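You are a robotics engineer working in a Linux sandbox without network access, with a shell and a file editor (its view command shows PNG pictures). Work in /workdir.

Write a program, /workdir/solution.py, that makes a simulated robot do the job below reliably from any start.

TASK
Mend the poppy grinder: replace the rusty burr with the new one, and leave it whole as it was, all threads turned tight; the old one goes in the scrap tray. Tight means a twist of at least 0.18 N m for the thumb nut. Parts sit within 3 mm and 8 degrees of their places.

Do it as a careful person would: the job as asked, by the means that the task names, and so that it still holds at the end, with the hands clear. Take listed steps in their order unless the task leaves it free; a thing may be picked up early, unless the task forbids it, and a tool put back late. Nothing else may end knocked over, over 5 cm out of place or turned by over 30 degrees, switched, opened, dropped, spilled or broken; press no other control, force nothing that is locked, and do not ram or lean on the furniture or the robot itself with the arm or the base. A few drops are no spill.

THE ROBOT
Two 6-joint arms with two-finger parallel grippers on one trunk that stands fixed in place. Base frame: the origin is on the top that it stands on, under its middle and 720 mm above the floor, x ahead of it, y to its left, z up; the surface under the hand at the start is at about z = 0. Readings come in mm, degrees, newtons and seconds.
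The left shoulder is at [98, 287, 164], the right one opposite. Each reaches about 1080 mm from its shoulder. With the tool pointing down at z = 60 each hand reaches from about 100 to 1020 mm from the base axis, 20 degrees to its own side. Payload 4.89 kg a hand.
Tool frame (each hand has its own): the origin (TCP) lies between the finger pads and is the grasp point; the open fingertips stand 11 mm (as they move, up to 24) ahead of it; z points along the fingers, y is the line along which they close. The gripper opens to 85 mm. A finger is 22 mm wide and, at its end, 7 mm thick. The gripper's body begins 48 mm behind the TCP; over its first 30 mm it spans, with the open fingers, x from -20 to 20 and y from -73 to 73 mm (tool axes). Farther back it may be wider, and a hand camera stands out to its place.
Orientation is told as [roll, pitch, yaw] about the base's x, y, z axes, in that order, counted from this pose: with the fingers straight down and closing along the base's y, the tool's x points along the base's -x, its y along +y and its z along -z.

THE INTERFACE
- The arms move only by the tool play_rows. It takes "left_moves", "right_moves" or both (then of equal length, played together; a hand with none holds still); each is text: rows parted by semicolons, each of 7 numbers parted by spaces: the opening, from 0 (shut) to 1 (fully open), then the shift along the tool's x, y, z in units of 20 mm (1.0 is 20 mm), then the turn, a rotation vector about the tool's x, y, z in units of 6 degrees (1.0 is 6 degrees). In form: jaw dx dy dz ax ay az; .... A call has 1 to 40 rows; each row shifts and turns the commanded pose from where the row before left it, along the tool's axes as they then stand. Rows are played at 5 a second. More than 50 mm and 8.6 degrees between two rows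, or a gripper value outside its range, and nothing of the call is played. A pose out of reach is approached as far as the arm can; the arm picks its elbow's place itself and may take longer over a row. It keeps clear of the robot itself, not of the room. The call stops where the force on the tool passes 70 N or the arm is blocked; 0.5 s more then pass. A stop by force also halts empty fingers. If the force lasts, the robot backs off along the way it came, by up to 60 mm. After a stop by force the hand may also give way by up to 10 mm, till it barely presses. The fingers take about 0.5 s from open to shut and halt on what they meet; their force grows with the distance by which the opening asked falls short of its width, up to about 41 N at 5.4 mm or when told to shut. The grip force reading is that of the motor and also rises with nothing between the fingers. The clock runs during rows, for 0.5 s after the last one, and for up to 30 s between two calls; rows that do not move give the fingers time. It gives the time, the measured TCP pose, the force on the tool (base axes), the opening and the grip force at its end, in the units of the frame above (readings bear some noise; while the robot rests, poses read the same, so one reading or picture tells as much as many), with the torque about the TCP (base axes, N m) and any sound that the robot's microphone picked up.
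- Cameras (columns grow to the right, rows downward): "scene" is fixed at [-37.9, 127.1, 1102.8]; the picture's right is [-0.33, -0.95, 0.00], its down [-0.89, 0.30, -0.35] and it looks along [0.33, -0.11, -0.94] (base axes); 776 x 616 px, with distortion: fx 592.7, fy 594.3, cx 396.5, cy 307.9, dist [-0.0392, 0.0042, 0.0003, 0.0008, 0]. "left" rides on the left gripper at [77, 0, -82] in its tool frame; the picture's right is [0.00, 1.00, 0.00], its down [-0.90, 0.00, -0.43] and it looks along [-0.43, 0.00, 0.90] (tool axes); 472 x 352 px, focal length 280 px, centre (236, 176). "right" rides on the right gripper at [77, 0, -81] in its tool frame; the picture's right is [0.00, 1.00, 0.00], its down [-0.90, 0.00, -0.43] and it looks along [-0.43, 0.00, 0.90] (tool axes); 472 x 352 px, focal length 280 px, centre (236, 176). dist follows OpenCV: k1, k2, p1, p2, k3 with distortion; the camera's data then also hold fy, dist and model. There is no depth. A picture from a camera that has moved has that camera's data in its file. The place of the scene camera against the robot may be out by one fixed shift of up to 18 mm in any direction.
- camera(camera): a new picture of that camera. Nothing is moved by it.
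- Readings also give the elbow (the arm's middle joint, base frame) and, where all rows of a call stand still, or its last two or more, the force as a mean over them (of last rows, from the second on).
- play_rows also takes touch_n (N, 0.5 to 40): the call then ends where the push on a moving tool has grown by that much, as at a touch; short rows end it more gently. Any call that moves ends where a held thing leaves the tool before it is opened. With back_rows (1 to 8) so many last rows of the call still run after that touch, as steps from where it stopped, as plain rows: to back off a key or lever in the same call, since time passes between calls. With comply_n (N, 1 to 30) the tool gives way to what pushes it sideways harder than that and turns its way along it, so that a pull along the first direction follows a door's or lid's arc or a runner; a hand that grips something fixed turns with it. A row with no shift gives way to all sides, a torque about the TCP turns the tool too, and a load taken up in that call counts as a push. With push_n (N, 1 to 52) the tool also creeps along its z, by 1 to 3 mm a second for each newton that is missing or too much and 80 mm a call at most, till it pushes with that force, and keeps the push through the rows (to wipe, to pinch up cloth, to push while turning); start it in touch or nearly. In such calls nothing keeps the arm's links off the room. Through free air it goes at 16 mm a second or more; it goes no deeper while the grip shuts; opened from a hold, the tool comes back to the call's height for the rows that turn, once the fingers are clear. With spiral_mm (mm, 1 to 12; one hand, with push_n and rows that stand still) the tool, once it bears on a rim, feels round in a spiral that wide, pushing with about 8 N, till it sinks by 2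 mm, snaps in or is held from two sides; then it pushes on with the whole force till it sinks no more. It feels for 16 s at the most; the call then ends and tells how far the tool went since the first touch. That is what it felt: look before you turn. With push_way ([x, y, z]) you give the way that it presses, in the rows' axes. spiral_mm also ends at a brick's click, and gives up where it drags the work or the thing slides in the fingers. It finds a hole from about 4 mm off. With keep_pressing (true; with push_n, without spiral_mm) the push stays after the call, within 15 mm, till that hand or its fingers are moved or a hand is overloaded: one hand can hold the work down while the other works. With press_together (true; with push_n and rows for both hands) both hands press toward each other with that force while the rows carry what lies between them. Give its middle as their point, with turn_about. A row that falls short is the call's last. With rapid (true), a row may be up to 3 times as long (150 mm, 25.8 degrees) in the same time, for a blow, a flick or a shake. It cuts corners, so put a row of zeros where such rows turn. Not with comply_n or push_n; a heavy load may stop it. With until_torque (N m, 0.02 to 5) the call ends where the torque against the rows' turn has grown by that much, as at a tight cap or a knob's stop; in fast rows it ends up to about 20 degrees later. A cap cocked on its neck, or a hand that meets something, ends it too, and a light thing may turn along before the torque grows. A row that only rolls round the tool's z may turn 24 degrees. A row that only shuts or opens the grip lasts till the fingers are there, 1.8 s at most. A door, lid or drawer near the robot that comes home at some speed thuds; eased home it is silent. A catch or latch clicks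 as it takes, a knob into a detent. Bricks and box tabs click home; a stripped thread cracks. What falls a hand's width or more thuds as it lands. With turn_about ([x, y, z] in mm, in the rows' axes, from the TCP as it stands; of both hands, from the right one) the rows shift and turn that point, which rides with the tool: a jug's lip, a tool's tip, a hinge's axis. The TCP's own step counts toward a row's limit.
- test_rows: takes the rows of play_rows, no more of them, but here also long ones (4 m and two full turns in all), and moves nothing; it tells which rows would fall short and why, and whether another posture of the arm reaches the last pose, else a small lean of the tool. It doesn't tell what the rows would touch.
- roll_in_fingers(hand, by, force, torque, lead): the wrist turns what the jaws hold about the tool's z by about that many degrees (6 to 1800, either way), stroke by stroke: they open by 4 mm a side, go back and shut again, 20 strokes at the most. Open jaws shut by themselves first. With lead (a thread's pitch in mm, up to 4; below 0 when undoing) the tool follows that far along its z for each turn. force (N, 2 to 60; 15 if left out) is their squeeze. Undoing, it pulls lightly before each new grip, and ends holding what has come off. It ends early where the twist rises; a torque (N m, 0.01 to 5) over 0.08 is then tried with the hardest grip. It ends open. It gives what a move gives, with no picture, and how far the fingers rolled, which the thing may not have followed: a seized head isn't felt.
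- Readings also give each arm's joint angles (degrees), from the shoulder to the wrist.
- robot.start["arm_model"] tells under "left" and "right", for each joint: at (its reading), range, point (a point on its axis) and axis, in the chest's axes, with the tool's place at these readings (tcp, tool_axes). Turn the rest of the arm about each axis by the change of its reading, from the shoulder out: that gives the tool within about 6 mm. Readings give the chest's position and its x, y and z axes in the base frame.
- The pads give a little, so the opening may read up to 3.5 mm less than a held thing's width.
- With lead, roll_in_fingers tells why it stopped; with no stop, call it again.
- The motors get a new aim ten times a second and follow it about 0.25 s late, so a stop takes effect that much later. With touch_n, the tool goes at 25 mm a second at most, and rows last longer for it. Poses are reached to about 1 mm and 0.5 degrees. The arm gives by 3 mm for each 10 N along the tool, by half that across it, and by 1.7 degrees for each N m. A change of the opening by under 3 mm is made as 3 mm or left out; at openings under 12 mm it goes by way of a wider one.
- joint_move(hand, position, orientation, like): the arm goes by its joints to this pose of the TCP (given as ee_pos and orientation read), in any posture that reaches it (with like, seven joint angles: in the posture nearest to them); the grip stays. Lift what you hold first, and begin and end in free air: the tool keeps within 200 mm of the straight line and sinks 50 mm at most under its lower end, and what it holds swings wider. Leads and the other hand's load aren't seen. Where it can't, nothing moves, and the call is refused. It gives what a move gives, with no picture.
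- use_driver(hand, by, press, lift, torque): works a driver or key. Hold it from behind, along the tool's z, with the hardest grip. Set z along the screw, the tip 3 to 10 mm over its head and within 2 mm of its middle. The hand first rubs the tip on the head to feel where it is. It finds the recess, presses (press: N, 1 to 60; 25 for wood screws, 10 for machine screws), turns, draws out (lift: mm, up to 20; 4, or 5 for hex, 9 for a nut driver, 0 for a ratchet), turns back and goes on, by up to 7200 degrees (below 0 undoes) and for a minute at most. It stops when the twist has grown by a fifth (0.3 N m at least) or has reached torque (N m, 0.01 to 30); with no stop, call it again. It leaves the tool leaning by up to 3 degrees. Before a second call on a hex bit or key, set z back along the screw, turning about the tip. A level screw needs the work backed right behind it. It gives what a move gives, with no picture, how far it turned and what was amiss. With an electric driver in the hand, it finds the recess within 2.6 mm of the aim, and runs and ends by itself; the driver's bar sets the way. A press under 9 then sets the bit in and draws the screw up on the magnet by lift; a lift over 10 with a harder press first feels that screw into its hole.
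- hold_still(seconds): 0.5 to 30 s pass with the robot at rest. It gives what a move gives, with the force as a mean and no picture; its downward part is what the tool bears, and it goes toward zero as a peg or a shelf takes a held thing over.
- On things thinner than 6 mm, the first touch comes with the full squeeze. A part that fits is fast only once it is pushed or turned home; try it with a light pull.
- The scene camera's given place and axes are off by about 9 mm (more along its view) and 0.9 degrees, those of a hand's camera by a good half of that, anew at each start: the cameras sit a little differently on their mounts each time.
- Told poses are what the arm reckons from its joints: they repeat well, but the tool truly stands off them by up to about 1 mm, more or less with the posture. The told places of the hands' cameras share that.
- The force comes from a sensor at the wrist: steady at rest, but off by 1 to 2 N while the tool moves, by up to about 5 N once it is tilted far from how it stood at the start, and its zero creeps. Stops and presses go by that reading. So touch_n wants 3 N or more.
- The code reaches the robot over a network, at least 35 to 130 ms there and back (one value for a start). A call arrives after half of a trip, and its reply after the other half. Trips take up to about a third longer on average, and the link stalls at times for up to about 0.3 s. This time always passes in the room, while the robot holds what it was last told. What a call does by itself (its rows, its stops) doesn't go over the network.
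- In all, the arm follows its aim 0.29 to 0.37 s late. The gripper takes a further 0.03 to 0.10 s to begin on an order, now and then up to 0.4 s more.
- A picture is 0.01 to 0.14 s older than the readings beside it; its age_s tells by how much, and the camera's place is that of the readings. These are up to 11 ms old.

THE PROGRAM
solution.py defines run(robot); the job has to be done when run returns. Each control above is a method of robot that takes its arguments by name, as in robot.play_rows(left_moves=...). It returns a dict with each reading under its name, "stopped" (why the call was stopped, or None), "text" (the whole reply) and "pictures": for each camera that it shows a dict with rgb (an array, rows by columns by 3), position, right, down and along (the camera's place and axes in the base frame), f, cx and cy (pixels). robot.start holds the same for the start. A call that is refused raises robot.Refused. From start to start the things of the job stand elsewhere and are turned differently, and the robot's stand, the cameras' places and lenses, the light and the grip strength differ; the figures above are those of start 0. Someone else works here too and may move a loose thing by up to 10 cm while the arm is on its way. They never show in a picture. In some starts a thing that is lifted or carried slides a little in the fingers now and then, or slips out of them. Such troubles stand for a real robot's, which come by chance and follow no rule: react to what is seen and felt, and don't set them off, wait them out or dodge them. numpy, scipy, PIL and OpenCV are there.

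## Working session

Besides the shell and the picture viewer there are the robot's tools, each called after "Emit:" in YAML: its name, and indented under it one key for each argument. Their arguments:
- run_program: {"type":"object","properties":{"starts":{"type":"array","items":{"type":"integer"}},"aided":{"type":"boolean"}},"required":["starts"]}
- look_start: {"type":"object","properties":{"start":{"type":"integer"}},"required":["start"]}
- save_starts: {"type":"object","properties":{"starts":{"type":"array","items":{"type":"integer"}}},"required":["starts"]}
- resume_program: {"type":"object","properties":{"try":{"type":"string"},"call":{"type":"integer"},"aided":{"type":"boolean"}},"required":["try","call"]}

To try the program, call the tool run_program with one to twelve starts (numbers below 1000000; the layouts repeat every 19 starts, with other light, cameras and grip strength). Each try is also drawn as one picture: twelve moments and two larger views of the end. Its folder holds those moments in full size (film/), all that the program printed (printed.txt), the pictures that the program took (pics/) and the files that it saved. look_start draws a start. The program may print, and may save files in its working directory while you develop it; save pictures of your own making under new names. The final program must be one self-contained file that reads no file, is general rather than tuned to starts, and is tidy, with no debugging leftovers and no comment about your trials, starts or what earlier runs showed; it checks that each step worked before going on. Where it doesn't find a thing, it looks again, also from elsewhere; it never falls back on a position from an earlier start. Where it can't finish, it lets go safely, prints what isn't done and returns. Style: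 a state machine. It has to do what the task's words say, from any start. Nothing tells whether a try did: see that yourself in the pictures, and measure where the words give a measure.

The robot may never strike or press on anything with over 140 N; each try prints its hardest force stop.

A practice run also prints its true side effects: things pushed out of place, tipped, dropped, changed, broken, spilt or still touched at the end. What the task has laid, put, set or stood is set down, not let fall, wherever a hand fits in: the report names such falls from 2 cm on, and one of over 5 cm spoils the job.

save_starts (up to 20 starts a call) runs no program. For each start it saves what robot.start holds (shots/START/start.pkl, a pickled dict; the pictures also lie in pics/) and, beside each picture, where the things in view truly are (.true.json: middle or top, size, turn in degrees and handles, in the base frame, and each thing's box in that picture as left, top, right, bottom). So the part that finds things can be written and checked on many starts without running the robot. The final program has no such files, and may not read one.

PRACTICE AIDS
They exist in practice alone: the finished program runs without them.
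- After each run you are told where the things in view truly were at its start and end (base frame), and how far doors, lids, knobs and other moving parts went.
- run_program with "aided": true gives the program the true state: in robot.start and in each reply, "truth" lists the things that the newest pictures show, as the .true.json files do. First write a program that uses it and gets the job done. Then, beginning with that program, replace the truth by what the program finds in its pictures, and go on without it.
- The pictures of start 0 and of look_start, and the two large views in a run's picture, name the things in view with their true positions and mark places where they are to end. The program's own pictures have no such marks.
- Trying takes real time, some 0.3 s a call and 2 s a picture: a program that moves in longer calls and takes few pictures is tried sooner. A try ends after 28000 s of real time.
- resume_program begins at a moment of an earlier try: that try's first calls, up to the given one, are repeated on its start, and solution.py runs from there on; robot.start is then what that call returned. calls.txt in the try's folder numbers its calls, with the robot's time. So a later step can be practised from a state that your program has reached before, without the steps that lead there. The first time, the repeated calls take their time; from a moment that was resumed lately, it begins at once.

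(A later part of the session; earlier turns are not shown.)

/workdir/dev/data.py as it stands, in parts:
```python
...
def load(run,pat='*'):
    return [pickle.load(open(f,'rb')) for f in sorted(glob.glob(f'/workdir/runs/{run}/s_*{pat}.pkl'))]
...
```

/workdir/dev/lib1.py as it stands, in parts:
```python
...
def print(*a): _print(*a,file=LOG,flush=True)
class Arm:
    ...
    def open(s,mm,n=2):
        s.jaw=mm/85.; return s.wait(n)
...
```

View /workdir/tmp/m.png

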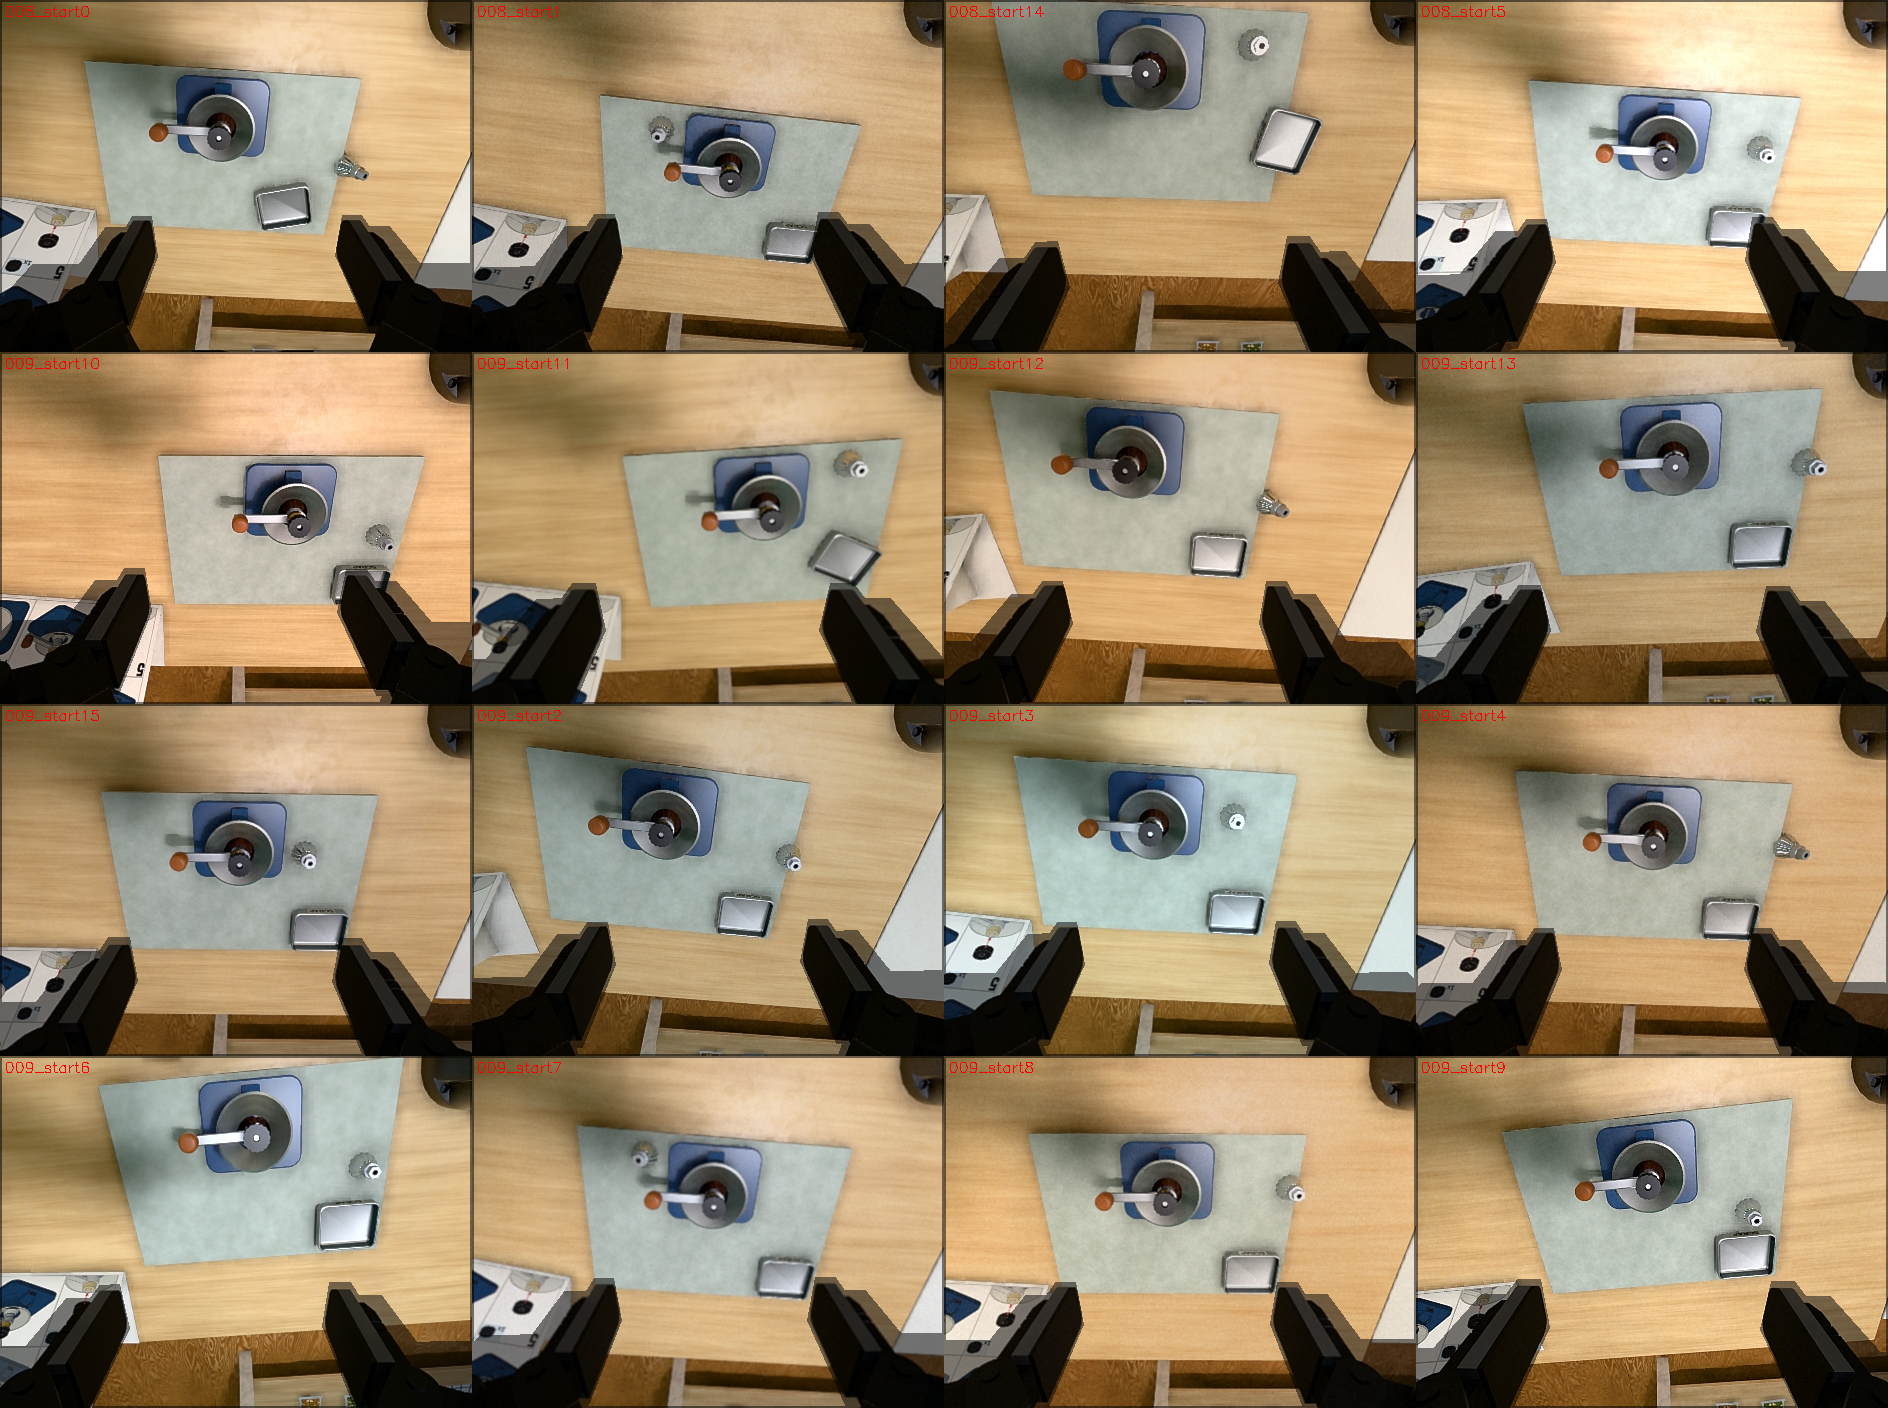

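```bash
cd /workdir && python3 - <<'EOF'
import pickle,numpy as np
for k in (0,7):
    s=pickle.load(open(f'shots/{k}/start.pkl','rb'))
    print(list(s.keys()))
    m=s['arm_model']; print(type(m), m.keys()); print(str(m['right'])[:700]); print(str(m['left'])[:200])
for k in range(19):
    s=pickle.load(open(f'shots/{k}/start.pkl','rb')); print(k,s['left_ee_pos'],s['left_orientation'],s['right_ee_pos'],s['right_orientation'],s['chest position'] if 'chest position' in s else '')
EOF
grep -h -A1 "enter\|seat " runs/009_start8/log.txt | cut -c1-200 | head -30; tail -22 runs/009_start8/log.txt | cut -c1-170
```

```text
['stopped', 'text', 't', 'left_ee_pos', 'left_orientation', 'left_wrist_force', 'left_wrist_torque', 'left_finger_gap', 'left_finger_force', 'left_joint angles', 'left_elbow', 'right_ee_pos', 'right_orientation', 'right_wrist_force', 'right_wrist_torque', 'right_finger_gap', 'right_finger_force', 'right_joint angles', 'right_elbow', 'chest position', 'chest axes', 'pictures', 'arm_model']
<class 'dict'> dict_keys(['left', 'right'])
{'at': [27.22, 5.44, 0.0, 80.3, 85.75, 89.97, 27.23], 'range': [[-170.0, 170.0], [-95.0, 112.0], [0.0, 0.0], [2.0, 164.0], [-66.0, 273.0], [-170.0, 170.0], [-175.0, 175.0]], 'point': [[60.0, -420.0, 0.0], [-3.1, -297.3, 0.0], [-3.1, -297.3, 0.0], [92.6, -395.3, 423.1], [440.2, -216.5, 452.2], [382.1, -103.6, 452.2], [471.1, -57.8, 352.2]], 'axis': [[0.0, 0.0, 1.0], [-0.4575, 0.8892, 0.0], [0.0, 0.0, 0.0], [-0.4575, 0.8892, 0.0], [0.4575, -0.8892, 0.0], [-0.8892, -0.4575, -0.0002], [-0.0001, 0.0005, -1.0]], 'slides': [False, False, False, False, False, False, False], 'tcp': [471.0, -57.7, 210.2], 'tool_axes': [[-1.0, 0.0, 0.0001], [0.0, 1.0, 0.0005], [-0.0001, 0.0005, -1.0]]}
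{'at': [-15.87, -15.28, 0.01, 112.15, 96.98, 89.96, -15.86], 'range': [[-170.0, 170.0], [-95.0, 112.0], [0.0, 0.0], [2.0, 164.0], [-66.0, 273.0], [-170.0, 170.0], [-175.0, 175.0]], 'point': [[60.0, 42
['stopped', 'text', 't', 'left_ee_pos', 'left_orientation', 'left_wrist_force', 'left_wrist_torque', 'left_finger_gap', 'left_finger_force', 'left_joint angles', 'left_elbow', 'right_ee_pos', 'right_orientation', 'right_wrist_force', 'right_wrist_torque', 'right_finger_gap', 'right_finger_force', 'right_joint angles', 'right_elbow', 'chest position', 'chest axes', 'pictures', 'arm_model']
<class 'dict'> dict_keys(['left', 'right'])
{'at': [18.74, 9.56, 0.0, 83.41, 93.05, 89.92, 18.66], 'range': [[-170.0, 170.0], [-95.0, 112.0], [0.0, 0.0], [2.0, 164.0], [-66.0, 273.0], [-170.0, 170.0], [-175.0, 175.0]], 'point': [[60.0, -420.0, 0.0], [15.7, -289.3, 0.0], [15.7, -289.3, 0.0], [124.6, -390.7, 419.1], [495.3, -265.0, 398.8], [454.5, -144.7, 398.8], [549.3, -112.4, 299.0]], 'axis': [[0.0, 0.0, 1.0], [-0.3212, 0.947, 0.0], [0.0, 0.0, 0.0], [-0.3212, 0.947, 0.0], [0.3212, -0.947, 0.0], [-0.947, -0.3212, -0.0014], [0.001, 0.0017, -1.0]], 'slides': [False, False, False, False, False, False, False], 'tcp': [549.4, -112.2, 156.9], 'tool_axes': [[-1.0, -0.0014, -0.001], [-0.0014, 1.0, 0.0017], [0.001, 0.0017, -1.0]]}
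{'at': [-2.91, -11.84, 0.01, 100.32, 88.34, 89.95, -2.78], 'range': [[-170.0, 170.0], [-95.0, 112.0], [0.0, 0.0], [2.0, 164.0], [-66.0, 273.0], [-170.0, 170.0], [-175.0, 175.0]], 'point': [[60.0, 420.
0 [460.0, 394.2, 285.2] [0.0, -0.1, 0.0] [470.9, -57.7, 374.3] [0.0, 0.0, 0.0] [-0.0, -0.2, 163.9]
1 [558.7, 392.9, 281.6] [0.0, 0.0, 0.0] [550.9, -109.0, 303.3] [0.4, 0.1, 0.1] [-0.0, 0.1, 164.0]
2 [534.1, 436.1, 317.0] [0.0, -0.1, 0.0] [554.7, -83.8, 298.8] [0.1, 0.0, 0.0] [0.0, 0.1, 164.0]
3 [507.9, 324.1, 348.0] [0.0, 0.0, -0.1] [559.7, -39.7, 319.9] [0.0, 0.0, 0.0] [0.2, 0.1, 164.1]
4 [415.2, 498.5, 377.4] [0.0, 0.0, 0.0] [474.7, -0.5, 284.4] [0.0, 0.0, 0.0] [-0.1, 0.0, 163.9]
5 [469.2, 418.0, 363.5] [0.1, -0.1, 0.0] [474.8, 10.1, 327.3] [-0.1, 0.0, 0.0] [0.0, -0.2, 164.1]
6 [417.6, 622.4, 320.5] [0.0, 0.1, -0.1] [384.4, 54.5, 346.8] [0.0, 0.0, 0.0] [0.1, 0.1, 163.9]
7 [470.3, 306.6, 348.0] [-0.1, 0.1, 0.1] [549.4, -112.2, 320.8] [0.1, -0.1, 0.1] [0.0, 0.0, 164.0]
8 [454.2, 418.0, 356.0] [0.1, -0.1, 0.1] [556.8, -69.0, 364.8] [0.1, 0.0, 0.0] [-0.0, 0.0, 164.0]
9 [434.9, 450.2, 371.0] [0.0, 0.1, 0.0] [474.8, -10.4, 282.6] [0.0, -0.1, 0.0] [-0.2, 0.1, 164.0]
10 [505.9, 565.4, 310.3] [0.0, 0.0, 0.0] [384.6, 55.8, 371.6] [0.0, 0.0, 0.0] [-0.0, -0.0, 164.0]
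11 [415.7, 434.0, 374.6] [0.0, 0.1, 0.0] [387.3, 24.9, 330.7] [0.0, 0.0, 0.0] [0.1, 0.1, 163.9]
12 [493.9, 265.5, 344.4] [0.0, 0.1, 0.0] [557.1, -67.7, 351.5] [0.0, 0.0, 0.0] [-0.0, -0.1, 164.0]
13 [413.4, 485.7, 380.6] [0.0, 0.0, 0.0] [388.6, 4.6, 380.0] [0.1, -0.1, 0.1] [0.1, 0.1, 163.9]
14 [453.2, 446.7, 358.9] [0.0, 0.0, 0.0] [470.6, 60.5, 287.5] [0.0, 0.0, 0.0] [-0.0, -0.1, 164.0]
15 [577.4, 469.6, 359.4] [0.0, 0.0, 0.1] [472.1, -50.7, 372.8] [0.0, 0.0, 0.0] [-0.0, 0.1, 164.0]
16 [577.9, 516.0, 348.2] [-0.1, -0.1, 0.0] [561.0, -7.0, 306.8] [0.0, 0.0, 0.0] [-0.1, -0.0, 164.0]
17 [585.5, 435.5, 328.0] [0.0, 0.0, 0.0] [559.2, -47.2, 328.7] [0.0, 0.0, -0.1] [-0.1, 0.1, 163.9]
18 [460.7, 450.1, 285.7] [0.0, -0.1, 0.0] [473.8, -21.9, 350.7] [0.0, 0.1, 0.0] [0.1, 0.1, 163.9]
enter          145.2 248.9 50.3 167.6 | 0.4 -0.1 3.2 | e 0.9 0.3 -0.4 | F -1.0 0.0 -1.5 | T 0.01 -0.14 0.0 | g 16.0 38.6  
seat           148.2 248.4 50.4 121.7 | 0.3 -0.1 3.2 | e 0.4 0.4 24.7 | F -0.6 -0.1 -1.3 | T 0.03 -0.09 0.0 | g 16.0 38.6 stopped in row 12 (right hand): the force on the tool changed by as much as wa
      # new burr 249.0 50.0 84.0 yaw 33.0 tilt 0 [59.0, 108.0]
--
enter          161.1 247.8 49.3 105.7 | -0.1 0.1 -87.3 | e -0.2 -0.7 -0.3 | F -0.4 -0.4 -0.3 | T 0.1 -0.13 0.01 | g 31.2 38.7  
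seat           162.5 247.8 49.3 101.5 | -0.1 0.1 -87.3 | e -0.2 -0.7 4.5 | F -1.0 -0.7 0.9 | T 0.13 -0.16 0.0 | g 31.2 39.3 stopped in row 3 (right hand): the force on the tool changed by as much as w
      # new burr 248.0 50.0 64.0 yaw 33.0 tilt 0 [39.0, 88.0]
--
enter          178.9 248.3 49.9 129.6 | -0.2 0.3 90.0 | e 0.3 -0.1 -0.9 | F -1.0 -0.6 0.0 | T 0.1 -0.15 0.02 | g 22.4 38.4  
seat           180.8 248.6 50.3 114.8 | -0.2 0.3 90.0 | e 0.6 0.3 3.8 | F -1.0 -0.7 1.8 | T 0.08 -0.15 0.03 | g 22.4 38.7 stopped in row 5 (right hand): the force on the tool changed by as much as was
      # nder crank 250.0 9.0 96.0 yaw -87.0 tilt 0 [76.0, 115.0]
--
enter          198.6 248.1 50.3 133.4 | -0.3 0.0 -149.1 | e 0.1 0.3 8.4 | F -0.4 -0.2 0.4 | T 0.02 -0.12 0.01 | g 31.2 39.0 stopped in row 6 (right hand): the force on the tool changed by as much as w
      # ust collar 248.0 50.0 97.0 yaw -115.0 tilt 6 [89.0, 105.0]
screw          202.6 248.1 50.2 132.3 | -0.1 0.1 -103.7 | e 0.0 -0.1 0.4 | F -0.7 0.2 1.0 | T 0.01 -0.14 0.04 | g 31.2 38.7  
pull           203.7 248.1 50.2 132.4 | -0.1 0.0 -103.8 | e 0.0 -0.1 -3.5 | F 0.7 1.9 -9.4 | T 0.09 -0.18 0.02 | g 31.2 38.6  
      # nder crank 250.0 8.0 93.0 yaw -87.0 tilt 6 [68.0, 118.0]
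      # thumb nut 248.0 50.0 116.0 yaw 109.0 tilt 0 [108.0, 124.0]
screw          211.9 248.1 50.3 132.4 | 0.1 0.0 -103.7 | e 0.0 0.0 -0.5 | F -0.7 -0.1 0.6 | T 0.09 -0.19 0.02 | g 31.2 38.8  
screw          219.6 248.1 50.4 130.8 | 0.1 0.0 -103.7 | e 0.0 0.1 -1.0 | F -0.8 0.1 0.7 | T 0.04 -0.13 0.04 | g 31.2 38.0  
screw          227.4 247.9 50.2 130.0 | 0.1 0.1 -103.7 | e -0.2 -0.1 -0.7 | F -1.2 -0.3 0.7 | T 0.1 -0.17 0.03 | g 31.2 38.6  
screw          235.1 248.1 50.1 128.5 | 0.1 0.0 -103.7 | e 0.0 -0.2 -1.1 | F -0.8 0.0 0.5 | T 0.02 -0.11 0.05 | g 31.2 39.2  
screw          242.8 248.2 50.2 127.8 | 0.1 0.0 -104.0 | e 0.1 -0.1 -0.7 | F -0.3 -0.4 0.7 | T 0.08 -0.06 0.04 | g 31.2 38.2  
screw          250.5 248.0 50.2 126.5 | 0.1 0.0 -80.0 | e -0.1 -0.1 -0.9 | F -0.6 0.1 0.7 | T -0.04 -0.1 -0.15 | g 29.6 38.4 stopped in row 31 (right hand): the torque gr
      # nder crank 250.0 9.0 96.0 yaw -87.0 tilt 0 [77.0, 115.0]
      # thumb nut 248.0 50.0 110.0 yaw 35.0 tilt 0 [102.0, 118.0]
tight          254.5 248.0 50.4 126.9 | -0.1 -0.1 46.5 | e 0.0 0.2 0.4 | F -0.7 -0.3 0.5 | T 0.01 -0.14 0.18 | g 29.6 38.7  
tight          256.1 248.0 50.4 126.8 | -0.1 -0.1 34.6 | e 0.0 0.2 0.3 | F -0.2 0.2 0.7 | T 0.01 -0.22 0.23 | g 29.6 38.6  
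tight          257.6 248.0 50.3 126.8 | -0.1 -0.1 22.7 | e 0.0 0.1 0.3 | F -0.4 -0.4 0.4 | T 0.02 -0.1 0.27 | g 29.6 38.4  
tight          259.1 248.0 50.3 126.8 | -0.1 -0.1 11.0 | e 0.0 0.1 0.3 | F -0.7 -0.1 0.2 | T 0.16 0.01 0.28 | g 29.6 38.0  
tight          260.6 248.1 50.3 126.8 | -0.1 0.0 -1.0 | e 0.1 0.1 0.3 | F 0.4 -0.7 0.6 | T -0.09 -0.15 0.44 | g 29.6 37.9  
up             262.4 247.9 49.9 200.4 | 0.0 0.0 -1.7 | e -0.1 -0.1 0.4 | F -0.7 -0.4 0.3 | T 0.05 -0.12 0.01 | g 50.4 0.1  
      # new burr 248.0 50.0 63.0 yaw 33.0 tilt 0 [39.0, 88.0]
      # nder crank 249.0 9.0 96.0 yaw -89.0 tilt 0 [77.0, 115.0]
      # ust collar 248.0 51.0 95.0 yaw -122.0 tilt 0 [89.0, 102.0]
      # thumb nut 248.0 50.0 110.0 yaw -23.0 tilt 0 [102.0, 118.0]
```

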